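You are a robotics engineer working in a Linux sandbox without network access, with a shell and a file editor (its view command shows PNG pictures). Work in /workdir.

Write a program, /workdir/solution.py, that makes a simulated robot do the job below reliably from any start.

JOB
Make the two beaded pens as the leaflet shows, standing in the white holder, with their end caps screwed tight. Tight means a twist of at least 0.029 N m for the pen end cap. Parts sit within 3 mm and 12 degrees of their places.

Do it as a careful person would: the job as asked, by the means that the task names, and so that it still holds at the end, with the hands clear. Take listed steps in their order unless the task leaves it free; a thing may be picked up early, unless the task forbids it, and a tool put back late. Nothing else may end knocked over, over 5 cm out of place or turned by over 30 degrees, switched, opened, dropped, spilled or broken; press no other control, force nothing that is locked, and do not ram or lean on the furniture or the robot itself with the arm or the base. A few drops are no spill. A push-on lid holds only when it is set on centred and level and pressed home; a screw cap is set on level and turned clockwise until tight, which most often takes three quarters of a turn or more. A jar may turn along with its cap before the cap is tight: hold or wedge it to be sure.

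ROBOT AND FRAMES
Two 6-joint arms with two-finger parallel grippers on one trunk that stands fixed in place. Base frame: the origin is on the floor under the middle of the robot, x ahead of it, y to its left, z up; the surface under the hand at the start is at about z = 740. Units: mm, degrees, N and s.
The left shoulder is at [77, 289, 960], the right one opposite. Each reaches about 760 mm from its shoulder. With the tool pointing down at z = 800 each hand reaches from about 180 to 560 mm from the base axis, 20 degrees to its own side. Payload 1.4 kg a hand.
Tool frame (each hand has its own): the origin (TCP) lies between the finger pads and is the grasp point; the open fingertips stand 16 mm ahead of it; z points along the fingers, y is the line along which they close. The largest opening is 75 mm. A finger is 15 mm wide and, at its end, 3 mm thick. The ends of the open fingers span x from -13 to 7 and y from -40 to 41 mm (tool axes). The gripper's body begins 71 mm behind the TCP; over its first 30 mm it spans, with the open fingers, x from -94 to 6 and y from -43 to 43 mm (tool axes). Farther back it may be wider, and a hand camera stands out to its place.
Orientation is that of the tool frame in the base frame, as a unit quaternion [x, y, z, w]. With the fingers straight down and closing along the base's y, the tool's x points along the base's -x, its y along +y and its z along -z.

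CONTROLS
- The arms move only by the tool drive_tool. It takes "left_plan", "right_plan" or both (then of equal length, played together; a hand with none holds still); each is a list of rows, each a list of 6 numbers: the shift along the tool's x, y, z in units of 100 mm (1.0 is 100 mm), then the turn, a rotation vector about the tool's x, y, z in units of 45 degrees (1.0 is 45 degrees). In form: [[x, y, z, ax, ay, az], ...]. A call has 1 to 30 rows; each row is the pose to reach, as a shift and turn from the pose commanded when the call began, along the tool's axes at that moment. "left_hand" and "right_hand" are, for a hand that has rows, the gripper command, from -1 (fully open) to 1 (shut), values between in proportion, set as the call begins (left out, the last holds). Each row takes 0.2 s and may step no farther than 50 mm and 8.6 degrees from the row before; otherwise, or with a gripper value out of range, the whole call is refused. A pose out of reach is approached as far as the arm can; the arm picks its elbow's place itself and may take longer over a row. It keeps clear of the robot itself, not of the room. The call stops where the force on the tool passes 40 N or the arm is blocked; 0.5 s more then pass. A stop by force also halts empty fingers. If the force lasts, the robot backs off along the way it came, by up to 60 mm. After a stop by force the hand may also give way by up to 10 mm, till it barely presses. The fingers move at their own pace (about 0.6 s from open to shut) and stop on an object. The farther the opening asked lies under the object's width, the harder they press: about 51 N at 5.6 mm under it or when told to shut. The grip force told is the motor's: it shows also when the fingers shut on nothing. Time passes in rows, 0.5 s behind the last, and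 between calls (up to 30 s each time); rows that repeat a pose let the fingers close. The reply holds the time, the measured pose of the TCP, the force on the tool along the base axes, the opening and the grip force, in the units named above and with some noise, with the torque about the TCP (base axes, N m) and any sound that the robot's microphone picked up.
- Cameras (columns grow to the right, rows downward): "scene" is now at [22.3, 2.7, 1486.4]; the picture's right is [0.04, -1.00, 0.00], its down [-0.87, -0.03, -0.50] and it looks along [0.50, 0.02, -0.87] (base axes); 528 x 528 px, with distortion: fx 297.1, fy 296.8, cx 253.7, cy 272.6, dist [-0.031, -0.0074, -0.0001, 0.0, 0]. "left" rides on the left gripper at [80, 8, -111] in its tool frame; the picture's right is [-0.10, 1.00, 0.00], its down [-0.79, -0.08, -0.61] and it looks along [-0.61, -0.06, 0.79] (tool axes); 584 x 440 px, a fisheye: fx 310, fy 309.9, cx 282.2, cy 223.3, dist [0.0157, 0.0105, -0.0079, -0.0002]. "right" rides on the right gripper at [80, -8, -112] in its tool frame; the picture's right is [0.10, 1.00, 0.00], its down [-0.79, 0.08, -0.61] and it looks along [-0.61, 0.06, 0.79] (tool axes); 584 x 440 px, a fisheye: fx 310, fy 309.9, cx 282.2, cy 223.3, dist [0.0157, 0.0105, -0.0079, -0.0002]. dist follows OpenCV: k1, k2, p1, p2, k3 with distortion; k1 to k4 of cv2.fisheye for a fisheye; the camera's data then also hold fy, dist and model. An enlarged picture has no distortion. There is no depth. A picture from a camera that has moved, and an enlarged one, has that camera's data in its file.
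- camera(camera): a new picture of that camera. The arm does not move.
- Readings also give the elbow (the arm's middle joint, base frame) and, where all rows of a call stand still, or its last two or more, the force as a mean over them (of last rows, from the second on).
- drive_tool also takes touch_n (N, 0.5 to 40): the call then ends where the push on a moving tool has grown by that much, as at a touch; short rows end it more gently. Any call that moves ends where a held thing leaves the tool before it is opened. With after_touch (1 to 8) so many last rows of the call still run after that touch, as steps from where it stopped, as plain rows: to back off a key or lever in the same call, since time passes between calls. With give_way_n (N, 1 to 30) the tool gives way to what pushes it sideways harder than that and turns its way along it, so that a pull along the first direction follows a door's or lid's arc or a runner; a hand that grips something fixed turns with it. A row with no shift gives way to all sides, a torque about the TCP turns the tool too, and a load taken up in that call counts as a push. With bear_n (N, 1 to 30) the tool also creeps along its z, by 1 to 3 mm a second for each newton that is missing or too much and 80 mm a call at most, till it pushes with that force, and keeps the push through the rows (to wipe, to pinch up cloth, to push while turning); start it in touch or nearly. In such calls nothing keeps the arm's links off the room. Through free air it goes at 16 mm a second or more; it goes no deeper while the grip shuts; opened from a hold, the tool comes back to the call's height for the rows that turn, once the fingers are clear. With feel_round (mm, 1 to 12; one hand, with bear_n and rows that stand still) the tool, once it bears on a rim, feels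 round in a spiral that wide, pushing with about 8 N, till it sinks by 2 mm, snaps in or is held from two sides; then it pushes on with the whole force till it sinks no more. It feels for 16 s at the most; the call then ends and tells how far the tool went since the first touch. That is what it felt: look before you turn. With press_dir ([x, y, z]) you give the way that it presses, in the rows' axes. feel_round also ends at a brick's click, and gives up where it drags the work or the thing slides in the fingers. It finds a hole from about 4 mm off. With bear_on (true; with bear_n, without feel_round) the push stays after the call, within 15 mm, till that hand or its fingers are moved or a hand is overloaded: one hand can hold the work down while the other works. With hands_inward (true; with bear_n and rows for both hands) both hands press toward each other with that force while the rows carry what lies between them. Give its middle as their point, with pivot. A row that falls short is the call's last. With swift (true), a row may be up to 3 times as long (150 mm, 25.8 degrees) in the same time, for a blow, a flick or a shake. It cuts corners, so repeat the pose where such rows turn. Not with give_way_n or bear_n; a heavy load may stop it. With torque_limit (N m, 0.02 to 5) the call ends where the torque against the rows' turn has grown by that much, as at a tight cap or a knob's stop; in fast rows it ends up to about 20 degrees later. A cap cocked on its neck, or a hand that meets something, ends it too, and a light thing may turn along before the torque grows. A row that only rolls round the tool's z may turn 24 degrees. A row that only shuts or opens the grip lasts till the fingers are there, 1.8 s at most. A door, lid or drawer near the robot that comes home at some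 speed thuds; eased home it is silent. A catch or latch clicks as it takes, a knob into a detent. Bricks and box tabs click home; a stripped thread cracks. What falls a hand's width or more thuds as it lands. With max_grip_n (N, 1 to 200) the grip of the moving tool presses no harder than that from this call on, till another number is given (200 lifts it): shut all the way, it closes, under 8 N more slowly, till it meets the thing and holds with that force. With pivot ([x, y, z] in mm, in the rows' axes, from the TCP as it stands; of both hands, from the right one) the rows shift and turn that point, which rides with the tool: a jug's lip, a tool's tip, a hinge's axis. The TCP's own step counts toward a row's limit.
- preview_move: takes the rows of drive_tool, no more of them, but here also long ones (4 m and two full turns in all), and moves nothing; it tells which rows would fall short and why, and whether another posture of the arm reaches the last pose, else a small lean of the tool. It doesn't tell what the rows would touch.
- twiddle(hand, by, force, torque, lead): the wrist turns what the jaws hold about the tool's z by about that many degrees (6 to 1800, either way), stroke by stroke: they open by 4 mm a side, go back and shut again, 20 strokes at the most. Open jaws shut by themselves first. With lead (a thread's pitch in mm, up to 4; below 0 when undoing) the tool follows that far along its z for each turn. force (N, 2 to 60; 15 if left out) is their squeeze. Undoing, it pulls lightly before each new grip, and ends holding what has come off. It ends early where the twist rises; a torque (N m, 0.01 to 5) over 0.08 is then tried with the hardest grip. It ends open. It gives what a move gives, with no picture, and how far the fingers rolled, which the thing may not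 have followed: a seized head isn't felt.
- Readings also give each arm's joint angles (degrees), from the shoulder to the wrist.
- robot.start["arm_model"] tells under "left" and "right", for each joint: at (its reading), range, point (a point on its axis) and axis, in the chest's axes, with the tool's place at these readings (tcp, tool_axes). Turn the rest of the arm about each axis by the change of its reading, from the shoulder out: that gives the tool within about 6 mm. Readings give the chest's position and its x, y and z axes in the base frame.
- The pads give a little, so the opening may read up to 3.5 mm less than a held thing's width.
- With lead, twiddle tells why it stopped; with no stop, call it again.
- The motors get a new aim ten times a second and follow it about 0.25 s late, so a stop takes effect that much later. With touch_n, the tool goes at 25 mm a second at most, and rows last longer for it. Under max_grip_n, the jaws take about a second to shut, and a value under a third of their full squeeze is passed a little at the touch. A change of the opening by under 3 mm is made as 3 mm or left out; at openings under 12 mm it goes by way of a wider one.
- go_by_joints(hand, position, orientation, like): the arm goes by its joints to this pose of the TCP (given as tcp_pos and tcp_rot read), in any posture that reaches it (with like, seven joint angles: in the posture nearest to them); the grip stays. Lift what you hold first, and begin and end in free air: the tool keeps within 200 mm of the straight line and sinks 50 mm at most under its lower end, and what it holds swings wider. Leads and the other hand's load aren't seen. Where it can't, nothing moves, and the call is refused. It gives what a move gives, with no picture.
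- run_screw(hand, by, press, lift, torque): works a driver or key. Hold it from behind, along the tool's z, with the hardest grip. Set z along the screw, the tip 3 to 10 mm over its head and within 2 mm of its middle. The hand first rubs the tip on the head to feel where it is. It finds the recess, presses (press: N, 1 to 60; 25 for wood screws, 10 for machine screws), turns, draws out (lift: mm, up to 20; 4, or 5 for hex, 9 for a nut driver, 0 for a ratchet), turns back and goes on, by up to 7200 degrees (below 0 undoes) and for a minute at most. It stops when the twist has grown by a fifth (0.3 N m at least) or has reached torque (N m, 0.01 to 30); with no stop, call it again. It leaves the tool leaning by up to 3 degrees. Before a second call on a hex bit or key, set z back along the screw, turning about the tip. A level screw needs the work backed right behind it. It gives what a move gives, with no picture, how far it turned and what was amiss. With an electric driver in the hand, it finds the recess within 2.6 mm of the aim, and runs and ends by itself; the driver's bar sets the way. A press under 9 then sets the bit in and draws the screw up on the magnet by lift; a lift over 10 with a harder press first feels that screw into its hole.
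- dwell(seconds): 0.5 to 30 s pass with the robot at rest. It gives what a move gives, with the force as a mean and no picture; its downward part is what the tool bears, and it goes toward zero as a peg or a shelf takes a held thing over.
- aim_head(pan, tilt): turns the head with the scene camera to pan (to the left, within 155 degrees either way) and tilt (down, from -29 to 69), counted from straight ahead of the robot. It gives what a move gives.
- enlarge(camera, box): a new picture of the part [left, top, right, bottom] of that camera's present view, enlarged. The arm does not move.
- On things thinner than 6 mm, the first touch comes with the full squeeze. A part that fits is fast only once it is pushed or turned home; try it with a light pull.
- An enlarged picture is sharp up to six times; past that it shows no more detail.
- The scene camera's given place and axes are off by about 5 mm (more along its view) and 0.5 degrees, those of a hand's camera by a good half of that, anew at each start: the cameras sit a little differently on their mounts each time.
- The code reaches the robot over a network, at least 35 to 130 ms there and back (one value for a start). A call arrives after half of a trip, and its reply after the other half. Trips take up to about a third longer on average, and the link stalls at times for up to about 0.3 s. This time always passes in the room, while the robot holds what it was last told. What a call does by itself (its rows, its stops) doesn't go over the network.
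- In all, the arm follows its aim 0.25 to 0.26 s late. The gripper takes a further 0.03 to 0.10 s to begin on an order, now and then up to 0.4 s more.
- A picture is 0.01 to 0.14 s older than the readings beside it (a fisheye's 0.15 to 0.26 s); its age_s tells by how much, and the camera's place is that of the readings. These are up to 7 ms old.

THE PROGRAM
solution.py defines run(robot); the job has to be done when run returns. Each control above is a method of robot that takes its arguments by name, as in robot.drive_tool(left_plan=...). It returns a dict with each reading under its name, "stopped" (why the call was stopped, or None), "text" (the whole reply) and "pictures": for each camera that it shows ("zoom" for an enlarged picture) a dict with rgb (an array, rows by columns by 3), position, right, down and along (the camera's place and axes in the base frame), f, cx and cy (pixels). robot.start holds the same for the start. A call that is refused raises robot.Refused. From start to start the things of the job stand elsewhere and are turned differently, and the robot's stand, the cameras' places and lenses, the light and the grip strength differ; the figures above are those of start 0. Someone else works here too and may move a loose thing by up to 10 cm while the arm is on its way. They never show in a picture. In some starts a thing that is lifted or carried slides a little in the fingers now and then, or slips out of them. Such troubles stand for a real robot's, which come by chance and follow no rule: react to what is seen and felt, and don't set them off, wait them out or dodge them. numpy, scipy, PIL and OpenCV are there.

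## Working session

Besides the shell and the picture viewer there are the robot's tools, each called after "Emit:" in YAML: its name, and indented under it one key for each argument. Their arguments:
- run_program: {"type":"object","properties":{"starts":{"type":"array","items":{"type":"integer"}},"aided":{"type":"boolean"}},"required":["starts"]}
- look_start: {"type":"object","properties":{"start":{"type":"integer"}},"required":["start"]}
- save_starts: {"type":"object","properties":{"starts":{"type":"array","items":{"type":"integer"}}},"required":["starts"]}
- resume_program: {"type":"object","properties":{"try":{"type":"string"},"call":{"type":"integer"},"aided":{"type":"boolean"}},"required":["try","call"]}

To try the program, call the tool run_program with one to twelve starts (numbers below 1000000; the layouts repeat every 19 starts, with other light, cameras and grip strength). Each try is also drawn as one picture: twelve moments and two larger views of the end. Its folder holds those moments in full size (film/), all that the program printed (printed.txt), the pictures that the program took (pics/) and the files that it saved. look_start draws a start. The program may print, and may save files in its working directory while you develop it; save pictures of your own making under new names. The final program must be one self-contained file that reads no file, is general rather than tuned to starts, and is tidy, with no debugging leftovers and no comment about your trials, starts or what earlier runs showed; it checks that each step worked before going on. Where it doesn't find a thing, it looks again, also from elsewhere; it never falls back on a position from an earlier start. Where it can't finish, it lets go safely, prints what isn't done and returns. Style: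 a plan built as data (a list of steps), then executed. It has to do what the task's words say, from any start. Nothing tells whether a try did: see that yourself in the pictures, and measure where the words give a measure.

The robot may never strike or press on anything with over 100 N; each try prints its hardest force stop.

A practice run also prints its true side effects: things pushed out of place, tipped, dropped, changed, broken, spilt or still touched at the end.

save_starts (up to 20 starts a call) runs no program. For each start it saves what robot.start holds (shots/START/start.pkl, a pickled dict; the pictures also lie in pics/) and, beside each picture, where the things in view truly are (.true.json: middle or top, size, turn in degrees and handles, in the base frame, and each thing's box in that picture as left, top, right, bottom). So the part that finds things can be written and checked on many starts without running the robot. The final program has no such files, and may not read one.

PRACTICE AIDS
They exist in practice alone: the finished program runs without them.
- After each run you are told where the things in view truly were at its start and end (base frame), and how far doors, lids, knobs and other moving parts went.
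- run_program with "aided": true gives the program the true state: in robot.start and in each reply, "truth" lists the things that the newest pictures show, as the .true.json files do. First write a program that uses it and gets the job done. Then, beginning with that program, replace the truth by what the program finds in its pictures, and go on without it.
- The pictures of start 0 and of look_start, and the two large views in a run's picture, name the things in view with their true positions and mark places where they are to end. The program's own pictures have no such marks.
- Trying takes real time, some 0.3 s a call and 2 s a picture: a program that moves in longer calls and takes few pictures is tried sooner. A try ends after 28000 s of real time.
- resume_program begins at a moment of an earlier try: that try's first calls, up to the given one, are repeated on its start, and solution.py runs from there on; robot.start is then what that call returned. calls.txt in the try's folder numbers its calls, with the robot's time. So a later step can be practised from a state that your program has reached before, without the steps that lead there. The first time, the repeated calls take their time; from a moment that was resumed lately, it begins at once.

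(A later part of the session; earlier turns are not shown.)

Emit:
run_program:
  starts: [76,77,79,80,81,82,83,85,86,87,90,94]
  aided: true

```text
start 76: the program ran to its end; ended at 476 s after 448 calls; force stops 0; side effects: none; picture: runs/025_start76/film.png
truly, at the start (base frame, mm): pen holder middle [479.0, 38.0, 760.0], turned 88.0 degrees; beadable pen middle [352.0, 37.0, 764.0], turned -94.0 degrees; round bead middle [499.0, 277.0, 769.0], turned -68.0 degrees; faceted bead middle [363.0, -255.0, 769.0], turned -79.0 degrees; flower bead middle [464.0, 204.0, 774.0], turned -68.0 degrees; round bead middle [401.0, -136.0, 769.0], turned -79.0 degrees; beadable pen middle [395.0, 34.0, 764.0], turned -94.0 degrees; round bead middle [422.0, -244.0, 769.0], turned -79.0 degrees; star bead middle [342.0, -147.0, 774.0], turned -79.0 degrees; faceted bead middle [520.0, 226.0, 769.0], turned -68.0 degrees; round bead middle [423.0, 305.0, 769.0], turned -68.0 degrees; pen end cap middle [443.0, 254.0, 769.0], turned -68.0 degrees; pen end cap middle [412.0, -190.0, 769.0], turned -79.0 degrees; heart bead middle [353.0, -201.0, 774.0], turned -79.0 degrees; pin board middle [382.0, -196.0, 754.0], turned -79.0 degrees; pen rest middle [374.0, 39.0, 752.0], turned -94.0 degrees
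truly, at the end (base frame, mm): pen holder middle [479.0, 38.0, 760.0], turned 88.0 degrees; beadable pen middle [364.0, 266.0, 758.0], turned -77.0 degrees; round bead middle [375.0, 265.0, 759.0], turned -94.0 degrees; faceted bead middle [389.0, 263.0, 762.0], turned 56.0 degrees; flower bead middle [407.0, 261.0, 767.0], turned -61.0 degrees; round bead middle [426.0, 259.0, 769.0], turned -77.0 degrees; beadable pen middle [399.0, 35.0, 764.0], turned -175.0 degrees; round bead middle [422.0, -244.0, 769.0], turned -79.0 degrees; star bead middle [342.0, -147.0, 774.0], turned -79.0 degrees; faceted bead middle [519.0, 226.0, 769.0], turned -68.0 degrees; round bead middle [422.0, 306.0, 769.0], turned -68.0 degrees; pen end cap middle [441.0, 258.0, 772.0], turned -95.0 degrees; pen end cap middle [412.0, -190.0, 769.0], turned -79.0 degrees; heart bead middle [353.0, -201.0, 774.0], turned -79.0 degrees; cube bead middle [478.0, 328.0, 768.0], turned -68.0 degrees; pin board middle [471.0, 266.0, 754.0], turned -68.0 degrees
thread / left cap / pink pen: the left cap is not to be seen at the rod
thread / left cap / pink pen: the left cap is not to be seen at the rod
thread / left cap / pink pen: the left cap is not to be seen at the rod
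thread / left cap / pink pen: the left cap is not to be seen at the rod
thread / left cap / pink pen: the left cap is not to be seen at the rod
thread / left cap / pink pen: the left cap is not to be seen at the rod
Not done: thread / left cap / pink pen; tighten / left cap / pink pen; stand_pen / teal pen; thread / purple round / teal pen; thread / blue star / teal pen; thread / orange faceted / teal pen; thread / green round / teal pen; thread / right cap / teal pen; tighten / right cap / teal pen; withdraw

start 77: the program ran to its end; ended at 516 s after 450 calls; force stops 0; side effects: none; picture: runs/025_start77/film.png
truly, at the start (base frame, mm): pen holder middle [485.0, 76.0, 760.0], turned -110.0 degrees; beadable pen middle [335.0, 71.0, 764.0], turned -96.0 degrees; round bead middle [470.0, 308.0, 769.0], turned -87.0 degrees; faceted bead middle [372.0, -216.0, 769.0], turned -69.0 degrees; flower bead middle [413.0, 251.0, 774.0], turned -87.0 degrees; round bead middle [389.0, -92.0, 769.0], turned -69.0 degrees; beadable pen middle [379.0, 67.0, 764.0], turned -96.0 degrees; round bead middle [428.0, -194.0, 769.0], turned -69.0 degrees; star bead middle [333.0, -113.0, 774.0], turned -69.0 degrees; faceted bead middle [473.0, 253.0, 769.0], turned -87.0 degrees; round bead middle [407.0, 360.0, 769.0], turned -87.0 degrees; pen end cap middle [410.0, 305.0, 769.0], turned -87.0 degrees; pen end cap middle [408.0, -143.0, 769.0], turned -69.0 degrees; heart bead middle [352.0, -164.0, 774.0], turned -69.0 degrees; pin board middle [380.0, -154.0, 754.0], turned -69.0 degrees; pen rest middle [357.0, 72.0, 752.0], turned -96.0 degrees
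truly, at the end (base frame, mm): pen holder middle [485.0, 76.0, 760.0], turned -110.0 degrees; beadable pen middle [336.0, 300.0, 758.0], turned -60.0 degrees; round bead middle [347.0, 300.0, 760.0], turned -91.0 degrees; faceted bead middle [361.0, 302.0, 763.0], turned 68.0 degrees; flower bead middle [379.0, 303.0, 767.0], turned -60.0 degrees; round bead middle [398.0, 304.0, 770.0], turned -60.0 degrees; beadable pen middle [379.0, 67.0, 764.0], turned -178.0 degrees; round bead middle [428.0, -194.0, 769.0], turned -69.0 degrees; star bead middle [333.0, -113.0, 774.0], turned -69.0 degrees; faceted bead middle [472.0, 254.0, 769.0], turned -87.0 degrees; round bead middle [407.0, 360.0, 769.0], turned -87.0 degrees; pen end cap middle [412.0, 305.0, 774.0], turned -91.0 degrees; pen end cap middle [408.0, -143.0, 769.0], turned -69.0 degrees; cube bead middle [466.0, 363.0, 768.0], turned -87.0 degrees; heart bead middle [352.0, -164.0, 774.0], turned -69.0 degrees; pin board middle [439.0, 307.0, 754.0], turned -87.0 degrees
thread / left cap / pink pen: the left cap is not to be seen at the rod
thread / left cap / pink pen: the left cap is not to be seen at the rod
thread / left cap / pink pen: the left cap is not to be seen at the rod
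thread / left cap / pink pen: the left cap is not to be seen at the rod
thread / left cap / pink pen: the left cap is not to be seen at the rod
thread / left cap / pink pen: the left cap is not to be seen at the rod
Not done: thread / left cap / pink pen; tighten / left cap / pink pen; stand_pen / teal pen; thread / purple round / teal pen; thread / blue star / teal pen; thread / orange faceted / teal pen; thread / green round / teal pen; thread / right cap / teal pen; tighten / right cap / teal pen; withdraw

start 79: the program ran to its end; ended at 501 s after 441 calls; force stops 0; side effects: none; picture: runs/025_start79/film.png
truly, at the start (base frame, mm): pen holder middle [518.0, 49.0, 760.0], turned -111.0 degrees; beadable pen middle [347.0, 62.0, 764.0], turned -99.0 degrees; round bead middle [438.0, 278.0, 769.0], turned -77.0 degrees; faceted bead middle [359.0, -258.0, 769.0], turned -80.0 degrees; flower bead middle [392.0, 212.0, 774.0], turned -77.0 degrees; round bead middle [398.0, -139.0, 769.0], turned -80.0 degrees; beadable pen middle [391.0, 55.0, 764.0], turned -99.0 degrees; round bead middle [418.0, -247.0, 769.0], turned -80.0 degrees; star bead middle [339.0, -150.0, 774.0], turned -80.0 degrees; faceted bead middle [450.0, 225.0, 769.0], turned -77.0 degrees; round bead middle [367.0, 318.0, 769.0], turned -77.0 degrees; pen end cap middle [379.0, 265.0, 769.0], turned -77.0 degrees; pen end cap middle [408.0, -193.0, 769.0], turned -80.0 degrees; heart bead middle [349.0, -204.0, 774.0], turned -80.0 degrees; pen rest middle [370.0, 62.0, 752.0], turned -99.0 degrees; pin board middle [378.0, -198.0, 754.0], turned -80.0 degrees
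truly, at the end (base frame, mm): pen holder middle [518.0, 48.0, 760.0], turned -111.0 degrees; beadable pen middle [299.0, 242.0, 751.0], turned -70.0 degrees; round bead middle [309.0, 246.0, 753.0], turned -83.0 degrees; faceted bead middle [322.0, 251.0, 755.0], turned -70.0 degrees; flower bead middle [339.0, 258.0, 758.0], turned -70.0 degrees; round bead middle [358.0, 265.0, 763.0], turned -46.0 degrees; beadable pen middle [391.0, 55.0, 764.0], turned -145.0 degrees; round bead middle [418.0, -247.0, 769.0], turned -80.0 degrees; star bead middle [339.0, -150.0, 774.0], turned -80.0 degrees; faceted bead middle [450.0, 225.0, 769.0], turned -77.0 degrees; round bead middle [367.0, 319.0, 769.0], turned -77.0 degrees; pen end cap middle [371.0, 270.0, 765.0], turned -89.0 degrees; pen end cap middle [408.0, -193.0, 769.0], turned -80.0 degrees; cube bead middle [425.0, 332.0, 768.0], turned -77.0 degrees; heart bead middle [349.0, -204.0, 774.0], turned -80.0 degrees; pin board middle [409.0, 272.0, 754.0], turned -77.0 degrees
thread / left cap / pink pen: the left cap is not to be seen at the rod
thread / left cap / pink pen: the left cap is not to be seen at the rod
thread / left cap / pink pen: the left cap is not to be seen at the rod
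thread / left cap / pink pen: the left cap is not to be seen at the rod
thread / left cap / pink pen: the left cap is not to be seen at the rod
thread / left cap / pink pen: the left cap is not to be seen at the rod
Not done: thread / left cap / pink pen; tighten / left cap / pink pen; stand_pen / teal pen; thread / purple round / teal pen; thread / blue star / teal pen; thread / orange faceted / teal pen; thread / green round / teal pen; thread / right cap / teal pen; tighten / right cap / teal pen; withdraw

start 80: the program ran to its end; ended at 522 s after 437 calls; force stops 0; side effects: none; picture: runs/025_start80/film.png
truly, at the start (base frame, mm): pen holder middle [544.0, -31.0, 760.0], turned 109.0 degrees; beadable pen middle [362.0, -42.0, 764.0], turned -86.0 degrees; round bead middle [522.0, 186.0, 769.0], turned -95.0 degrees; faceted bead middle [534.0, -331.0, 769.0], turned -84.0 degrees; flower bead middle [458.0, 137.0, 774.0], turned -95.0 degrees; round bead middle [582.0, -215.0, 769.0], turned -84.0 degrees; beadable pen middle [406.0, -39.0, 764.0], turned -86.0 degrees; round bead middle [594.0, -325.0, 769.0], turned -84.0 degrees; star bead middle [522.0, -222.0, 774.0], turned -84.0 degrees; faceted bead middle [517.0, 131.0, 769.0], turned -95.0 degrees; round bead middle [467.0, 246.0, 769.0], turned -95.0 degrees; pen end cap middle [462.0, 191.0, 769.0], turned -95.0 degrees; pen end cap middle [588.0, -270.0, 769.0], turned -84.0 degrees; cube bead middle [526.0, 241.0, 768.0], turned -95.0 degrees; short divider middle [440.0, -720.0, 764.0], turned -90.0 degrees; pin board middle [492.0, 189.0, 754.0], turned -95.0 degrees
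truly, at the end (base frame, mm): pen holder middle [544.0, -31.0, 760.0], turned 109.0 degrees; beadable pen middle [380.0, 180.0, 754.0], turned 87.0 degrees; round bead middle [391.0, 182.0, 755.0], turned -93.0 degrees; faceted bead middle [405.0, 186.0, 757.0], turned -72.0 degrees; flower bead middle [423.0, 191.0, 759.0], turned -73.0 degrees; round bead middle [441.0, 195.0, 763.0], turned -56.0 degrees; beadable pen middle [406.0, -39.0, 764.0], turned -137.0 degrees; round bead middle [594.0, -325.0, 769.0], turned -84.0 degrees; star bead middle [522.0, -222.0, 774.0], turned -84.0 degrees; faceted bead middle [519.0, 132.0, 769.0], turned -94.0 degrees; round bead middle [467.0, 246.0, 769.0], turned -94.0 degrees; pen end cap middle [455.0, 199.0, 764.0], turned -89.0 degrees; pen end cap middle [588.0, -270.0, 769.0], turned -84.0 degrees; heart bead middle [528.0, -277.0, 774.0], turned -84.0 degrees; cube bead middle [527.0, 242.0, 768.0], turned -94.0 degrees; pin board middle [493.0, 189.0, 754.0], turned -94.0 degrees
thread / pink round / pink pen: the pink round is not to be seen at the rod
thread / left cap / pink pen: the left cap is not to be seen at the rod
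thread / left cap / pink pen: the left arm is held up
thread / left cap / pink pen: the left cap is not to be seen at the rod
thread / left cap / pink pen: the left cap is not to be seen at the rod
thread / left cap / pink pen: the left cap is not to be seen at the rod
thread / left cap / pink pen: the left cap is not to be seen at the rod
Not done: thread / left cap / pink pen; tighten / left cap / pink pen; stand_pen / teal pen; thread / purple round / teal pen; thread / blue star / teal pen; thread / orange faceted / teal pen; thread / green round / teal pen; thread / right cap / teal pen; tighten / right cap / teal pen; withdraw

start 81: the program ran to its end; ended at 553 s after 516 calls; force stops 0; side effects: none; picture: runs/025_start81/film.png
truly, at the start (base frame, mm): pen holder middle [509.0, 40.0, 760.0], turned 113.0 degrees; beadable pen middle [356.0, -1.0, 764.0], turned -101.0 degrees; round bead middle [534.0, 322.0, 769.0], turned -91.0 degrees; faceted bead middle [455.0, -262.0, 769.0], turned -89.0 degrees; flower bead middle [473.0, 268.0, 774.0], turned -91.0 degrees; round bead middle [512.0, -150.0, 769.0], turned -89.0 degrees; beadable pen middle [399.0, -9.0, 764.0], turned -101.0 degrees; round bead middle [515.0, -260.0, 769.0], turned -89.0 degrees; star bead middle [452.0, -152.0, 774.0], turned -89.0 degrees; faceted bead middle [533.0, 267.0, 769.0], turned -91.0 degrees; round bead middle [475.0, 378.0, 769.0], turned -91.0 degrees; pen end cap middle [474.0, 323.0, 769.0], turned -91.0 degrees; pen end cap middle [513.0, -205.0, 769.0], turned -89.0 degrees; pen rest middle [378.0, -2.0, 752.0], turned -101.0 degrees; short divider middle [390.0, -670.0, 764.0], turned -90.0 degrees; long divider middle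 [430.0, -670.0, 764.0], turned -90.0 degrees
truly, at the end (base frame, mm): pen holder middle [509.0, 40.0, 760.0], turned 113.0 degrees; beadable pen middle [402.0, 326.0, 758.0], turned -73.0 degrees; round bead middle [413.0, 325.0, 760.0], turned -97.0 degrees; faceted bead middle [427.0, 325.0, 763.0], turned -70.0 degrees; flower bead middle [445.0, 326.0, 767.0], turned -69.0 degrees; round bead middle [464.0, 325.0, 770.0], turned -73.0 degrees; beadable pen middle [401.0, -9.0, 764.0], turned -178.0 degrees; round bead middle [515.0, -260.0, 769.0], turned -88.0 degrees; star bead middle [452.0, -152.0, 774.0], turned -88.0 degrees; faceted bead middle [533.0, 267.0, 769.0], turned -91.0 degrees; round bead middle [475.0, 378.0, 769.0], turned -91.0 degrees; pen end cap middle [478.0, 325.0, 774.0], turned -96.0 degrees; pen end cap middle [513.0, -205.0, 769.0], turned -88.0 degrees; heart bead middle [453.0, -207.0, 774.0], turned -88.0 degrees; cube bead middle [535.0, 377.0, 768.0], turned -91.0 degrees; pin board middle [504.0, 323.0, 754.0], turned -91.0 degrees
thread / pink round / pink pen: the pink round is not to be seen at the rod
thread / pink round / pink pen: the pink round is not to be seen at the rod
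thread / left cap / pink pen: the left cap is not to be seen at the rod
thread / left cap / pink pen: the left arm is held up
thread / left cap / pink pen: the left cap is not to be seen at the rod
thread / left cap / pink pen: the left cap is not to be seen at the rod
thread / left cap / pink pen: the left cap is not to be seen at the rod
thread / left cap / pink pen: the left arm was stopped
Not done: thread / left cap / pink pen; tighten / left cap / pink pen; stand_pen / teal pen; thread / purple round / teal pen; thread / blue star / teal pen; thread / orange faceted / teal pen; thread / green round / teal pen; thread / right cap / teal pen; tighten / right cap / teal pen; withdraw

start 82: the program ran to its end; ended at 621 s after 545 calls; force stops 0; side effects: none; picture: runs/025_start82/film.png
truly, at the start (base frame, mm): pen holder middle [517.0, 18.0, 760.0], turned 133.0 degrees; beadable pen middle [322.0, 70.0, 764.0], turned -150.0 degrees; round bead middle [639.0, 160.0, 769.0], turned -144.0 degrees; faceted bead middle [317.0, -117.0, 769.0], turned -139.0 degrees; flower bead middle [560.0, 177.0, 774.0], turned -144.0 degrees; round bead middle [439.0, -89.0, 769.0], turned -139.0 degrees; beadable pen middle [344.0, 32.0, 764.0], turned -150.0 degrees; round bead middle [357.0, -162.0, 769.0], turned -139.0 degrees; star bead middle [399.0, -45.0, 774.0], turned -139.0 degrees; faceted bead middle [595.0, 128.0, 769.0], turned -144.0 degrees; round bead middle [648.0, 241.0, 769.0], turned -144.0 degrees; pen end cap middle [604.0, 209.0, 769.0], turned -144.0 degrees; pen end cap middle [398.0, -126.0, 769.0], turned -139.0 degrees; heart bead middle [358.0, -81.0, 774.0], turned -139.0 degrees; pen rest middle [336.0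, 52.0, 752.0], turned -150.0 degrees; capsule leaflet middle [404.0, -362.0, 873.0], turned 45.0 degrees
truly, at the end (base frame, mm): pen holder middle [517.0, 18.0, 760.0], turned 133.0 degrees; beadable pen middle [524.0, 235.0, 754.0], turned -11.0 degrees; round bead middle [535.0, 233.0, 755.0], turned -108.0 degrees; faceted bead middle [548.0, 230.0, 756.0], turned -101.0 degrees; flower bead middle [567.0, 227.0, 759.0], turned -101.0 degrees; round bead middle [586.0, 223.0, 763.0], turned -104.0 degrees; beadable pen middle [344.0, 31.0, 764.0], turned 159.0 degrees; round bead middle [357.0, -163.0, 769.0], turned -138.0 degrees; star bead middle [399.0, -45.0, 774.0], turned -138.0 degrees; faceted bead middle [594.0, 129.0, 769.0], turned -144.0 degrees; round bead middle [648.0, 242.0, 769.0], turned -144.0 degrees; pen end cap middle [600.0, 220.0, 764.0], turned -112.0 degrees; pen end cap middle [398.0, -126.0, 769.0], turned -138.0 degrees; capsule leaflet middle [404.0, -362.0, 873.0], turned 45.0 degrees; heart bead middle [358.0, -81.0, 774.0], turned -138.0 degrees; pin board middle [378.0, -104.0, 754.0], turned -138.0 degrees
thread / pink round / pink pen: the pink round is not to be seen at the rod
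thread / pink round / pink pen: the pink round is not to be seen at the rod
thread / pink round / pink pen: the pink round is not to be seen at the rod
thread / left cap / pink pen: the left cap is not to be seen at the rod
thread / left cap / pink pen: the left cap is not to be seen at the rod
thread / left cap / pink pen: the left cap is not to be seen at the rod
thread / left cap / pink pen: the left cap is not to be seen at the rod
thread / left cap / pink pen: the left cap is not to be seen at the rod
thread / left cap / pink pen: the left cap is not to be seen at the rod
Not done: thread / left cap / pink pen; tighten / left cap / pink pen; stand_pen / teal pen; thread / purple round / teal pen; thread / blue star / teal pen; thread / orange faceted / teal pen; thread / green round / teal pen; thread / right cap / teal pen; tighten / right cap / teal pen; withdraw

start 83: the program ran to its end; ended at 508 s after 474 calls; force stops 0; side effects: none; picture: runs/025_start83/film.png
truly, at the start (base frame, mm): pen holder middle [564.0, 39.0, 760.0], turned -75.0 degrees; beadable pen middle [384.0, 36.0, 764.0], turned -73.0 degrees; round bead middle [580.0, 326.0, 769.0], turned -68.0 degrees; faceted bead middle [450.0, -205.0, 769.0], turned -112.0 degrees; flower bead middle [544.0, 253.0, 774.0], turned -68.0 degrees; beadable pen middle [426.0, 49.0, 764.0], turned -73.0 degrees; round bead middle [505.0, -227.0, 769.0], turned -112.0 degrees; star bead middle [490.0, -103.0, 774.0], turned -112.0 degrees; faceted bead middle [600.0, 275.0, 769.0], turned -68.0 degrees; round bead middle [504.0, 355.0, 769.0], turned -68.0 degrees; pen end cap middle [524.0, 304.0, 769.0], turned -68.0 degrees; pen end cap middle [526.0, -176.0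, 769.0], turned -112.0 degrees; pen rest middle [404.0, 45.0, 752.0], turned -73.0 degrees; short divider middle [440.0, -670.0, 764.0], turned -90.0 degrees; long divider middle [480.0, -670.0, 764.0], turned -90.0 degrees; pin board middle [552.0, 315.0, 754.0], turned -68.0 degrees
truly, at the end (base frame, mm): pen holder middle [564.0, 39.0, 760.0], turned -75.0 degrees; beadable pen middle [453.0, 265.0, 754.0], turned -35.0 degrees; round bead middle [462.0, 272.0, 755.0], turned -69.0 degrees; faceted bead middle [473.0, 280.0, 757.0], turned -69.0 degrees; flower bead middle [488.0, 293.0, 759.0], turned -56.0 degrees; round bead middle [504.0, 304.0, 763.0], turned -55.0 degrees; beadable pen middle [425.0, 49.0, 764.0], turned -126.0 degrees; round bead middle [505.0, -227.0, 769.0], turned -111.0 degrees; star bead middle [490.0, -103.0, 774.0], turned -112.0 degrees; faceted bead middle [600.0, 275.0, 769.0], turned -69.0 degrees; round bead middle [504.0, 355.0, 769.0], turned -69.0 degrees; pen end cap middle [515.0, 312.0, 764.0], turned -81.0 degrees; pen end cap middle [525.0, -176.0, 769.0], turned -111.0 degrees; cube bead middle [560.0, 377.0, 768.0], turned -69.0 degrees; pin board middle [552.0, 315.0, 754.0], turned -69.0 degrees; heart bead middle [470.0, -154.0, 774.0], turned -111.0 degrees
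thread / left cap / pink pen: the left cap is not to be seen at the rod
thread / left cap / pink pen: the left arm is held up
thread / left cap / pink pen: the left cap is not to be seen at the rod
thread / left cap / pink pen: the left cap is not to be seen at the rod
thread / left cap / pink pen: the left cap is not to be seen at the rod
thread / left cap / pink pen: the left cap is not to be seen at the rod
Not done: thread / left cap / pink pen; tighten / left cap / pink pen; stand_pen / teal pen; thread / purple round / teal pen; thread / blue star / teal pen; thread / orange faceted / teal pen; thread / green round / teal pen; thread / right cap / teal pen; tighten / right cap / teal pen; withdraw

start 85: the program ran to its end; ended at 480 s after 421 calls; force stops 0; side effects: none; picture: runs/025_start85/film.png
truly, at the start (base frame, mm): pen holder middle [505.0, 85.0, 760.0], turned -8.0 degrees; beadable pen middle [325.0, 37.0, 764.0], turned -77.0 degrees; round bead middle [442.0, 273.0, 769.0], turned -79.0 degrees; faceted bead middle [434.0, -245.0, 769.0], turned -106.0 degrees; flower bead middle [394.0, 208.0, 774.0], turned -79.0 degrees; round bead middle [521.0, -155.0, 769.0], turned -106.0 degrees; beadable pen middle [368.0, 47.0, 764.0], turned -77.0 degrees; round bead middle [492.0, -261.0, 769.0], turned -106.0 degrees; star bead middle [464.0, -139.0, 774.0], turned -106.0 degrees; faceted bead middle [453.0, 219.0, 769.0], turned -79.0 degrees; round bead middle [373.0, 315.0, 769.0], turned -79.0 degrees; pen end cap middle [383.0, 261.0, 769.0], turned -79.0 degrees; pen end cap middle [507.0, -208.0, 769.0], turned -106.0 degrees; pen rest middle [346.0, 45.0, 752.0], turned -77.0 degrees; pin board middle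 [413.0, 267.0, 754.0], turned -79.0 degrees; cube bead middle [432.0, 327.0, 768.0], turned -79.0 degrees
truly, at the end (base frame, mm): pen holder middle [505.0, 85.0, 760.0], turned -8.0 degrees; beadable pen middle [307.0, 234.0, 752.0], turned 80.0 degrees; round bead middle [318.0, 237.0, 753.0], turned -73.0 degrees; faceted bead middle [331.0, 241.0, 756.0], turned -57.0 degrees; flower bead middle [349.0, 245.0, 759.0], turned -57.0 degrees; round bead middle [368.0, 250.0, 763.0], turned -48.0 degrees; beadable pen middle [368.0, 47.0, 764.0], turned -151.0 degrees; round bead middle [492.0, -261.0, 769.0], turned -106.0 degrees; star bead middle [464.0, -139.0, 774.0], turned -106.0 degrees; faceted bead middle [452.0, 220.0, 769.0], turned -79.0 degrees; round bead middle [373.0, 316.0, 769.0], turned -79.0 degrees; pen end cap middle [382.0, 253.0, 765.0], turned -73.0 degrees; pen end cap middle [506.0, -208.0, 769.0], turned -106.0 degrees; cube bead middle [431.0, 328.0, 768.0], turned -79.0 degrees; pin board middle [412.0, 268.0, 754.0], turned -79.0 degrees; heart bead middle [449.0, -192.0, 774.0], turned -106.0 degrees
thread / pink round / pink pen: the pink round is not to be seen at the rod
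thread / left cap / pink pen: the left arm is held up
thread / left cap / pink pen: the left cap is not to be seen at the rod
thread / left cap / pink pen: the left cap is not to be seen at the rod
thread / left cap / pink pen: the left arm is held up
thread / left cap / pink pen: the left cap is not to be seen at the rod
thread / left cap / pink pen: the left cap is not to be seen at the rod
Not done: thread / left cap / pink pen; tighten / left cap / pink pen; stand_pen / teal pen; thread / purple round / teal pen; thread / blue star / teal pen; thread / orange faceted / teal pen; thread / green round / teal pen; thread / right cap / teal pen; tighten / right cap / teal pen; withdraw

start 86: the program ran to its end; ended at 300 s after 184 calls; force stops 0; side effects: none; picture: runs/025_start86/film.png
truly, at the start (base frame, mm): pen holder middle [553.0, 49.0, 760.0], turned -84.0 degrees; beadable pen middle [377.0, 8.0, 764.0], turned -76.0 degrees; round bead middle [538.0, 309.0, 769.0], turned -76.0 degrees; faceted bead middle [448.0, -265.0, 769.0], turned -97.0 degrees; flower bead middle [493.0, 242.0, 774.0], turned -76.0 degrees; round bead middle [520.0, -162.0, 769.0], turned -97.0 degrees; beadable pen middle [419.0, 19.0, 764.0], turned -76.0 degrees; round bead middle [507.0, -272.0, 769.0], turned -97.0 degrees; star bead middle [461.0, -155.0, 774.0], turned -97.0 degrees; faceted bead middle [551.0, 256.0, 769.0], turned -76.0 degrees; round bead middle [466.0, 348.0, 769.0], turned -76.0 degrees; pen end cap middle [479.0, 295.0, 769.0], turned -76.0 degrees; pen end cap middle [514.0, -217.0, 769.0], turned -97.0 degrees; short divider middle [440.0, -670.0, 764.0], turned -90.0 degrees; long divider middle [480.0, -670.0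, 764.0], turned -90.0 degrees; heart bead middle [454.0, -210.0, 774.0], turned -97.0 degrees
truly, at the end (base frame, mm): pen holder middle [553.0, 49.0, 760.0], turned -84.0 degrees; beadable pen middle [377.0, 6.0, 764.0], turned -166.0 degrees; round bead middle [538.0, 309.0, 769.0], turned -76.0 degrees; faceted bead middle [448.0, -265.0, 769.0], turned -97.0 degrees; flower bead middle [493.0, 242.0, 774.0], turned -76.0 degrees; round bead middle [520.0, -162.0, 769.0], turned -97.0 degrees; beadable pen middle [419.0, 20.0, 764.0], turned -74.0 degrees; round bead middle [507.0, -272.0, 769.0], turned -97.0 degrees; star bead middle [461.0, -155.0, 774.0], turned -97.0 degrees; faceted bead middle [551.0, 256.0, 769.0], turned -76.0 degrees; pen end cap middle [514.0, -217.0, 769.0], turned -97.0 degrees; heart bead middle [454.0, -210.0, 774.0], turned -97.0 degrees; pin board middle [508.0, 302.0, 754.0], turned -76.0 degrees; pin board middle [484.0, -213.0, 754.0], turned -97.0 degrees
stand_pen / pink pen: the pink pen slipped out
stand_pen / pink pen: the right arm is held up
stand_pen / pink pen: the right arm is held up
stand_pen / pink pen: the right arm is held up
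stand_pen / pink pen: the right arm is held up
stand_pen / pink pen: the right arm is held up
Not done: stand_pen / pink pen; thread / white round / pink pen; thread / beige faceted / pink pen; thread / yellow flower / pink pen; thread / pink round / pink pen; thread / left cap / pink pen; tighten / left cap / pink pen; stand_pen / teal pen; thread / purple round / teal pen; thread / blue star / teal pen; thread / orange faceted / teal pen; thread / green round / teal pen; thread / right cap / teal pen; tighten / right cap / teal pen; withdraw

start 87: the program ran to its end; ended at 524 s after 481 calls; force stops 0; side effects: none; picture: runs/025_start87/film.png
truly, at the start (base frame, mm): pen holder middle [447.0, 63.0, 760.0], turned -81.0 degrees; beadable pen middle [280.0, 39.0, 764.0], turned -76.0 degrees; round bead middle [478.0, 321.0, 769.0], turned -93.0 degrees; faceted bead middle [369.0, -211.0, 769.0], turned -106.0 degrees; flower bead middle [416.0, 270.0, 774.0], turned -93.0 degrees; round bead middle [457.0, -122.0, 769.0], turned -106.0 degrees; beadable pen middle [322.0, 50.0, 764.0], turned -76.0 degrees; round bead middle [427.0, -228.0, 769.0], turned -106.0 degrees; star bead middle [400.0, -105.0, 774.0], turned -106.0 degrees; faceted bead middle [476.0, 266.0, 769.0], turned -93.0 degrees; round bead middle [421.0, 379.0, 769.0], turned -93.0 degrees; pen end cap middle [418.0, 324.0, 769.0], turned -93.0 degrees; pen end cap middle [442.0, -175.0, 769.0], turned -106.0 degrees; heart bead middle [384.0, -158.0, 774.0], turned -106.0 degrees; pin board middle [413.0, -166.0, 754.0], turned -106.0 degrees; pen rest middle [300.0, 47.0, 752.0], turned -76.0 degrees
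truly, at the end (base frame, mm): pen holder middle [447.0, 63.0, 760.0], turned -81.0 degrees; beadable pen middle [341.0, 322.0, 754.0], turned -78.0 degrees; round bead middle [352.0, 324.0, 755.0], turned -98.0 degrees; faceted bead middle [366.0, 326.0, 757.0], turned -78.0 degrees; flower bead middle [385.0, 330.0, 759.0], turned -81.0 degrees; round bead middle [404.0, 332.0, 763.0], turned -83.0 degrees; beadable pen middle [323.0, 50.0, 764.0], turned -154.0 degrees; round bead middle [427.0, -228.0, 769.0], turned -106.0 degrees; star bead middle [400.0, -106.0, 774.0], turned -106.0 degrees; faceted bead middle [474.0, 266.0, 769.0], turned -93.0 degrees; round bead middle [420.0, 379.0, 769.0], turned -93.0 degrees; pen end cap middle [418.0, 335.0, 764.0], turned -103.0 degrees; pen end cap middle [442.0, -175.0, 769.0], turned -106.0 degrees; cube bead middle [480.0, 376.0, 768.0], turned -93.0 degrees; pin board middle [447.0, 322.0, 754.0], turned -93.0 degrees; heart bead middle [385.0, -158.0, 774.0], turned -106.0 degrees
thread / left cap / pink pen: the left cap is not to be seen at the rod
thread / left cap / pink pen: the left arm is held up
thread / left cap / pink pen: the left cap is not to be seen at the rod
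thread / left cap / pink pen: the left cap is not to be seen at the rod
thread / left cap / pink pen: the left cap is not to be seen at the rod
thread / left cap / pink pen: the left cap is not to be seen at the rod
Not done: thread / left cap / pink pen; tighten / left cap / pink pen; stand_pen / teal pen; thread / purple round / teal pen; thread / blue star / teal pen; thread / orange faceted / teal pen; thread / green round / teal pen; thread / right cap / teal pen; tighten / right cap / teal pen; withdraw

start 90: the program ran to its end; ended at 451 s after 376 calls; force stops 0; side effects: none; picture: runs/025_start90/film.png
truly, at the start (base frame, mm): pen holder middle [501.0, 84.0, 760.0], turned 45.0 degrees; beadable pen middle [323.0, 57.0, 764.0], turned -103.0 degrees; round bead middle [467.0, 305.0, 769.0], turned -98.0 degrees; faceted bead middle [460.0, -185.0, 769.0], turned -103.0 degrees; flower bead middle [400.0, 260.0, 774.0], turned -98.0 degrees; round bead middle [543.0, -92.0, 769.0], turned -103.0 degrees; beadable pen middle [366.0, 48.0, 764.0], turned -103.0 degrees; round bead middle [518.0, -199.0, 769.0], turned -103.0 degrees; star bead middle [485.0, -78.0, 774.0], turned -103.0 degrees; faceted bead middle [459.0, 251.0, 769.0], turned -98.0 degrees; round bead middle [415.0, 368.0, 769.0], turned -98.0 degrees; pen end cap middle [408.0, 314.0, 769.0], turned -98.0 degrees; pen end cap middle [531.0, -146.0, 769.0], turned -103.0 degrees; pin board middle [437.0, 309.0, 754.0], turned -98.0 degrees; pen rest middle [345.0, 55.0, 752.0], turned -103.0 degrees; cube bead middle [475.0, 360.0, 768.0], turned -98.0 degrees
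truly, at the end (base frame, mm): pen holder middle [501.0, 84.0, 760.0], turned 45.0 degrees; beadable pen middle [324.0, 311.0, 753.0], turned 72.0 degrees; round bead middle [335.0, 311.0, 754.0], turned -87.0 degrees; faceted bead middle [349.0, 311.0, 756.0], turned -71.0 degrees; flower bead middle [368.0, 312.0, 759.0], turned -90.0 degrees; round bead middle [388.0, 312.0, 763.0], turned -92.0 degrees; beadable pen middle [366.0, 48.0, 764.0], turned -112.0 degrees; round bead middle [518.0, -199.0, 769.0], turned -103.0 degrees; star bead middle [485.0, -78.0, 774.0], turned -103.0 degrees; faceted bead middle [452.0, 256.0, 769.0], turned -102.0 degrees; round bead middle [417.0, 375.0, 769.0], turned -102.0 degrees; pen end cap middle [401.0, 312.0, 764.0], turned -93.0 degrees; pen end cap middle [530.0, -146.0, 769.0], turned -103.0 degrees; cube bead middle [475.0, 363.0, 768.0], turned -103.0 degrees; pin board middle [434.0, 316.0, 754.0], turned -102.0 degrees; heart bead middle [472.0, -132.0, 774.0], turned -103.0 degrees
thread / left cap / pink pen: the left cap is not to be seen at the rod
thread / left cap / pink pen: the left arm is held up
thread / left cap / pink pen: the left cap is not to be seen at the rod
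thread / left cap / pink pen: the left cap is not to be seen at the rod
thread / left cap / pink pen: the left arm was stopped
thread / left cap / pink pen: the left arm was stopped
Not done: thread / left cap / pink pen; tighten / left cap / pink pen; stand_pen / teal pen; thread / purple round / teal pen; thread / blue star / teal pen; thread / orange faceted / teal pen; thread / green round / teal pen; thread / right cap / teal pen; tighten / right cap / teal pen; withdraw

start 94: the program ran to its end; ended at 610 s after 570 calls; force stops 0; side effects: none; picture: runs/025_start94/film.png
truly, at the start (base frame, mm): pen holder middle [547.0, 96.0, 760.0], turned -102.0 degrees; beadable pen middle [377.0, 101.0, 764.0], turned -89.0 degrees; round bead middle [543.0, 328.0, 769.0], turned -69.0 degrees; faceted bead middle [457.0, -214.0, 769.0], turned -86.0 degrees; flower bead middle [506.0, 256.0, 774.0], turned -69.0 degrees; round bead middle [510.0, -100.0, 769.0], turned -86.0 degrees; beadable pen middle [421.0, 102.0, 764.0], turned -89.0 degrees; round bead middle [517.0, -209.0, 769.0], turned -86.0 degrees; star bead middle [450.0, -104.0, 774.0], turned -86.0 degrees; faceted bead middle [562.0, 277.0, 769.0], turned -69.0 degrees; round bead middle [467.0, 358.0, 769.0], turned -69.0 degrees; pen end cap middle [487.0, 307.0, 769.0], turned -69.0 degrees; pen end cap middle [513.0, -155.0, 769.0], turned -86.0 degrees; cube bead middle [523.0, 379.0, 768.0], turned -69.0 degrees; short divider middle [440.0, -670.0, 764.0], turned -90.0 degrees; long divider middle [480.0, -670.0, 764.0], turned -90.0 degrees
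truly, at the end (base frame, mm): pen holder middle [547.0, 96.0, 760.0], turned -102.0 degrees; beadable pen middle [395.0, 313.0, 754.0], turned -80.0 degrees; round bead middle [406.0, 313.0, 755.0], turned -93.0 degrees; faceted bead middle [420.0, 314.0, 756.0], turned -87.0 degrees; flower bead middle [439.0, 316.0, 759.0], turned -87.0 degrees; round bead middle [458.0, 316.0, 763.0], turned -90.0 degrees; beadable pen middle [421.0, 102.0, 764.0], turned -163.0 degrees; round bead middle [517.0, -210.0, 769.0], turned -86.0 degrees; star bead middle [450.0, -104.0, 774.0], turned -86.0 degrees; faceted bead middle [561.0, 277.0, 769.0], turned -70.0 degrees; round bead middle [466.0, 359.0, 769.0], turned -69.0 degrees; pen end cap middle [472.0, 317.0, 764.0], turned -90.0 degrees; pen end cap middle [513.0, -155.0, 769.0], turned -86.0 degrees; cube bead middle [523.0, 380.0, 768.0], turned -69.0 degrees; pin board middle [514.0, 318.0, 754.0], turned -70.0 degrees; heart bead middle [453.0, -159.0, 774.0], turned -86.0 degrees
thread / pink round / pink pen: the pink round is not to be seen at the rod
thread / left cap / pink pen: the left cap is not to be seen at the rod
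thread / left cap / pink pen: the left arm is held up
thread / left cap / pink pen: the left cap is not to be seen at the rod
thread / left cap / pink pen: the left cap is not to be seen at the rod
thread / left cap / pink pen: the left cap is not to be seen at the rod
thread / left cap / pink pen: the left cap is not to be seen at the rod
Not done: thread / left cap / pink pen; tighten / left cap / pink pen; stand_pen / teal pen; thread / purple round / teal pen; thread / blue star / teal pen; thread / orange faceted / teal pen; thread / green round / teal pen; thread / right cap / teal pen; tighten / right cap / teal pen; withdraw
```

```bash
cd /workdir; grep -n "== thread\|TROUBLE\|CHECKPOINT" runs/025_start76/log.txt | head -40; awk '/== thread left cap/{f=1} f' runs/025_start76/log.txt | head -120 | cut -c1-220
```

```text
14:  9    6.8 CHECKPOINT find_furniture
23: 13   14.9 CHECKPOINT survey right right board holder
36: 20   26.3 CHECKPOINT survey left left board holder rest
86: 52   64.4 CHECKPOINT stand_pen pink pen
87: 52   64.4 == thread white round pink pen
142: 82  102.0 CHECKPOINT thread white round pink pen
143: 82  102.0 == thread beige faceted pink pen
219:122  149.6 CHECKPOINT thread beige faceted pink pen
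220:122  149.6 == thread yellow flower pink pen
294:159  192.0 CHECKPOINT thread yellow flower pink pen
295:159  192.0 == thread pink round pink pen
346:185  225.3 CHECKPOINT thread pink round pink pen
347:185  225.3 == thread left cap pink pen
416:218  262.5 TROUBLE the left cap is not to be seen at the rod
448:247  284.5 == thread left cap pink pen
464:253  294.1 TROUBLE the left cap is not to be seen at the rod
496:282  316.0 == thread left cap pink pen
512:288  325.5 TROUBLE the left cap is not to be seen at the rod
544:317  348.3 == thread left cap pink pen
611:348  378.3 TROUBLE the left cap is not to be seen at the rod
643:377  400.0 == thread left cap pink pen
678:391  415.5 TROUBLE the left cap is not to be seen at the rod
710:420  437.0 == thread left cap pink pen
755:439  456.1 TROUBLE the left cap is not to be seen at the rod
756:439  456.1 CHECKPOINT thread left cap pink pen
771:448  476.3 CHECKPOINT give_up
185  225.3 == thread left cap pink pen
185  225.3 == bring left cap pink pen
185  225.3 == take_part left cap pink pen
185  225.3 == park right
186  230.8 play right 17  at [ 358.8 -341.  1069. ] err [ 1.93  0.57 -1.54] 0.6 F [-0.3, 1.1, -0.2] w 32.8 0.1  
187  232.1 play left 1 {'max_grip_n': 200, 'left_hand': 0.36} at [419.5 132.3 951. ] err [ 0.48  0.73 -0.24] 0.3 F [0.0, -0.2, -0.5] w 23.4 0.0  
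188  235.1 play left 12  at [419.6 252.6 818. ] err [-0.68 -1.68  0.64] 0.6 F [-0.7, 0.7, 0.6] w 23.4 0.1  
189  235.1    fit left left OK 0.75 [ 0.56  0.04 -0.43  0.05 -0.02  0.06]
189  235.1    fit left left board OK 0.87 [-1.14  0.98 -1.13 -0.3   0.11  0.07]
190  237.4 play left 7  at [436.6 251.9 780.5] err [-1.41 -1.07 -0.28] 0.4 F [-1.0, -1.3, 0.0] w 23.4 0.1  
191  238.6 play left 3  at [439.8 252.1 778.8] err [-1.07 -1.41 -0.06] 0.3 F [-0.4, 0.4, -0.2] w 23.4 0.1  
192  238.6    fit left left cap OK 1.00 [ 0.19  0.25  0.01 -0.15  0.12 -0.2 ]
192  238.6 == seize left left cap
193  240.9 play left 3 {'max_grip_n': 15, 'left_hand': 1.0} at [441.4 252.9 779.8] err [ 0.63 -0.71  1.04] 0.1 F [-0.6, 0.6, 0.5] w 10.5 19.3  
194  240.9    fit left left cap OK 1.00 [-0.7   0.28 -0.21 -0.12  0.23 -0.11]
195  243.6 play left 10  at [439.9 252.5 801.7] err [-1.49  0.1  -3.76] 0.7 F [1.0, -0.6, -1.0] w 10.5 19.1  
196  243.6    fit left left cap OK 0.97 [-0.31  0.13  0.12  0.17 -1.34 -0.  ]
196  243.6       held left cap true-belief [-1.4  3.1 -0.5] tilt true 1 belief 0
197  246.8 play left 12  at [478.   78.8 932.2] err [ 1.13  2.78 -0.16] 0.7 F [-0.6, 0.4, -0.5] w 10.5 19.0  
198  251.2 play right 18  at [431.7   1.2 950.1] err [ 0.46 -1.82  0.13] 0.4 F [-1.5, -0.7, -0.5] w 32.8 0.0  
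199  251.2    fit right pink pen OK 0.98 [-0.03 -2.01  0.56 -0.29 -0.1  -0.13]
199  251.2    fit right left cap OK 0.87 [ 0.1   0.2   0.74 -0.15 -1.23  0.03]
199  251.2       held left cap true-belief [-2.   4.9 -1.2] tilt true 1 belief 1
200  251.2    fit left pink pen OK 0.96 [-4.14 -4.28 -0.02 -0.99  1.15 -0.  ]
200  251.2    fit left left cap OK 0.92 [-0.36  0.16 -0.75  0.1  -0.25 -0.01]
200  251.2       held left cap true-belief [-2.   5.3 -1.4] tilt true 1 belief 1
200  251.2 WATCHED [ 1.9   2.87 16.5 ] lean 1.2
200  251.2 == enter left left cap pink pen
201  253.5 play left 6  at [475.8  74.8 922.6] err [1.39 0.42 1.69] 0.4 F [2.2, -0.6, 1.5] w 10.5 19.0  
202  254.5 play left 2  at [474.5  74.8 921.4] err [ 0.58 -0.52  0.49] 0.3 F [0.4, 0.0, 0.7] w 10.5 19.2  
203  255.4 play left 2  at [474.9  75.3 921.3] err [ 0.08 -0.96  0.39] 0.3 F [0.6, 0.1, 0.4] w 10.5 18.4  
204  255.4    fit right pink pen OK 1.00 [ 0.33  0.73  0.17 -0.1   0.04  0.05]
204  255.4    fit right left cap OK 0.93 [-0.18 -0.2   0.4  -0.26  0.08  0.02]
204  255.4       held left cap true-belief [-1.3  3.5 -1.3] tilt true 1 belief 1
205  255.4    fit left pink pen OK 0.93 [ 0.3  -0.35  0.26  0.07  0.05 -0.01]
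205  255.4    fit left left cap OK 0.92 [-0.65 -0.02  0.25 -0.02 -0.06 -0.03]
205  255.4       held left cap true-belief [-1.1  4.2 -1.3] tilt true 1 belief 1
205  255.4 WATCHED [-0.83 -1.35  4.45] lean 1.4
206  256.9 play left 2  at [475.4  76.  921.2] err [ 0.15 -1.22  0.39] 0.3 F [0.0, -0.9, 0.3] w 10.5 19.3  
207  256.9    fit right pink pen OK 1.00 [-0.02  0.07 -0.06 -0.01  0.    0.01]
207  256.9    fit right left cap OK 0.90 [-0.15 -0.32  0.16 -0.16  0.1   0.01]
207  256.9       held left cap true-belief [-1.7  2.6 -1.1] tilt true 1 belief 1
208  256.9    fit left pink pen OK 1.00 [ 0.58 -0.56  0.24  0.12  0.12 -0.01]
208  256.9    fit left left cap OK 0.89 [-0.48  0.01  0.23 -0.   -0.   -0.03]
208  256.9       held left cap true-belief [-1.1  3.8 -1.4] tilt true 1 belief 1
208  256.9 WATCHED [-0.91 -1.14  4.52] lean 1.5
209  258.4 play left 2  at [475.2  75.9 920.8] err [-0.36 -1.75  0.09] 0.3 F [-0.4, 0.3, 0.7] w 10.5 19.5  
210  258.4    fit right pink pen OK 1.00 [-0.06 -0.06 -0.03  0.01 -0.01  0.  ]
210  258.4    fit right left cap OK 0.97 [ 0.15 -0.07  0.58 -0.15  0.08  0.02]
210  258.4       held left cap true-belief [-1.6  3.7 -1. ] tilt true 1 belief 1
211  258.4    fit left pink pen OK 0.90 [ 0.1  -0.27  0.3   0.07  0.04 -0.01]
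211  258.4    fit left left cap OK 0.92 [-0.48  0.    0.22  0.   -0.06 -0.03]
211  258.4       held left cap true-belief [-1.   4.3 -1.5] tilt true 1 belief 2
211  258.4 WATCHED [-0.97 -0.79  4.64] lean 1.6
212  260.4 play left 5  at [476.6  75.9 915. ] err [ 0.06 -2.34  3.29] 0.4 F [-0.1, -0.7, 0.7] w 10.5 18.5  
213  261.6 play left 3  at [477.3  75.5 912.4] err [ 1.55 -2.74  4.16] 0.6 F [-0.1, -0.3, 1.1] w 10.5 19.4  
214  262.5 play left 2  at [477.5  75.2 912.4] err [ 3.39 -3.14  4.16] 0.8 F [0.7, 0.1, 2.1] w 10.5 18.6  
215  262.5    fit right pink pen FAIL 0.00 [0. 0. 0. 0. 0. 0.]
215  262.5    fit right left cap OK 0.93 [-0.03 -0.05  0.21 -0.13  0.37  0.01]
215  262.5       held left cap true-belief [-1.9  3.4 -0.4] tilt true 1 belief 2
216  262.5    fit left pink pen FAIL 0.00 [0. 0. 0. 0. 0. 0.]
216  262.5    fit left left cap OK 0.89 [-0.44 -0.04  0.21  0.06 -0.04 -0.01]
216  262.5       held left cap true-belief [-1.8  3.7 -0.9] tilt true 1 belief 2
217  262.5    fit right pink pen FAIL 0.00 [0. 0. 0. 0. 0. 0.]
217  262.5    fit right left cap OK 0.94 [-0.29 -0.01 -0.43 -0.12  0.98  0.05]
217  262.5       held left cap true-belief [-1.7  3.6 -0.5] tilt true 1 belief 1
218  262.5    fit left pink pen OK 1.00 [-0.61 -0.3   0.47  0.3  -0.35 -0.01]
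218  262.5    fit left left cap OK 1.00 [-0.06 -0.03  0.49  0.02  0.25 -0.01]
218  262.5       held left cap true-belief [-1.6  3.5 -0.5] tilt true 1 belief 1
218  262.5 TROUBLE the left cap is not to be seen at the rod
218  262.5 == recover left cap pink pen
218  262.5 == disengage
219  264.2 play left 1  at [476.7  73.7 912. ] err [-0.78 -1.23 -0.6 ] 0.2 F [-1.0, 1.4, -0.3] w 10.5 18.6  
220  265.2 play right 1  at [431.4   2.4 949.5] err [-0.2  0.2  0.4] 0.2 F [2.3, 0.9, -0.2] w 32.8 0.1  
221  267.1 play left 7  at [476.8  74.7 945.4] err [-1.08 -0.43 -7.2 ] 1.0 F [-0.5, 0.1, -0.9] w 10.5 18.4  
221  267.1 == find_furniture
221  267.1 == park left
222  270.4 play left 13  at [ 359.5  341.4 1067.1] err [ 1.95 -1.15 -2.97] 0.6 F [-0.6, -0.3, -0.3] w 10.5 19.1  
222  270.4 == park right
223  274.7 play right 18  at [ 358.1 -340.2 1071.2] err [ 1.12  1.83 -0.16] 0.7 F [-0.1, -0.1, 0.0] w 32.8 0.0  
226  275.7 == find left board
227  275.7    fit scene left board OK 0.91 [ 0.22  2.18 -0.12 -0.08  0.01 -0.02]
227  275.7 == find right board
228  275.7    fit scene right board OK 0.93 [-2.16  1.88 -0.49  0.05 -0.05  0.39]
228  275.7 == find rest
229  275.7    fit scene rest OK 0.70 [-0.65  6.7  -0.22 -0.13  0.04  0.89]
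229  275.7 == find holder
230  275.7    fit scene holder FAIL 0.45 [ 0.74 -0.61  0.45  0.01 -0.04  0.58]
231  275.7    fit scene holder FAIL 0.45 [-2.08  2.75  0.44  0.   -0.04 -0.77]
232  275.7    fit scene holder FAIL 0.11 [-4.7   2.67 -0.02 -0.01  0.01  0.04]
233  275.7    fit scene holder FAIL 0.08 [ 6.62 -2.   -0.    0.01 -0.   -2.46]
236  280.8 == find holder
237  280.8    fit scene holder FAIL 0.46 [ 1.39 -0.13  0.39  0.03 -0.02  0.59]
238  280.8    fit scene holder FAIL 0.46 [-1.31  0.07  0.35  0.02 -0.01  3.22]
239  280.8    fit scene holder FAIL 0.13 [-3.56 -3.86  0.04  0.01  0.01  4.75]
240  280.8    fit scene holder FAIL 0.12 [-6.45 -4.    0.05  0.03 -0.03  5.7 ]
243  284.5 == find holder
244  284.5    fit scene holder FAIL 0.46 [ 1.88 -0.51  0.83  0.   -0.1   0.59]
245  284.5    fit scene holder FAIL 0.46 [-1.09  2.7   0.8   0.   -0.1   3.22]
246  284.5    fit scene holder FAIL 0.12 [-5.35 -2.28 -0.01  0.   -0.    4.69]
247  284.5    fit scene holder FAIL 0.11 [-12.38  -5.37  -0.11  -0.04   0.     1.65]
247  284.5 == thread left cap pink pen
247  284.5 == bring left cap pink pen
248  289.8 play left 13  at [482.9  74.4 943.3] err [ 5.92  0.09 10.33] 2.1 F [-0.8, 1.0, 0.7] w 10.5 19.1  
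249  294.1 play right 18  at [432.6  -0.5 949.6] err [ 0.77 -2.45 -0.41] 0.5 F [0.0, -0.1, 0.6] w 32.8 0.0  
250  294.1    fit right pink pen FAIL 0.27 [ 4.05 12.83  0.83  0.27  0.04  0.96]
250  294.1    fit right left cap OK 0.90 [-1.68  0.74  1.3   0.21  1.76  0.14]
250  294.1       held left cap true-belief [-0.5  4.3 -0.3] tilt true 10 belief 1
251  294.1    fit left pink pen OK 0.47 [17.12  1.9  -0.34 -2.35 -0.92  0.05]
251  294.1    fit left left cap OK 0.86 [ 0.1   0.24  0.51  0.03 -0.1  -0.01]
251  294.1       held left cap true-belief [-1.   6.7 -0.8] tilt true 10 belief 0
252  294.1    fit right pink pen FAIL 0.41 [-1.02  4.03  0.06  1.7  -0.61 -0.02]
252  294.1    fit right left cap OK 0.82 [-0.58  0.5  -0.59  0.16  0.02  0.04]
252  294.1       held left cap true-belief [-0.6  6.3 -0.2] tilt true 10 belief 1
253  294.1    fit left pink pen OK 0.68 [-0.24  0.03 -0.14  0.44  0.06  0.11]
253  294.1    fit left left cap OK 0.92 [0.28 0.03 0.45 0.02 0.83 0.01]
253  294.1       held left cap true-belief [-0.9  6.5 -0.5] tilt true 10 belief 1
253  294.1 TROUBLE the left cap is not to be seen at the rod
253  294.1 == recover left cap pink pen
253  294.1 == disengage
```

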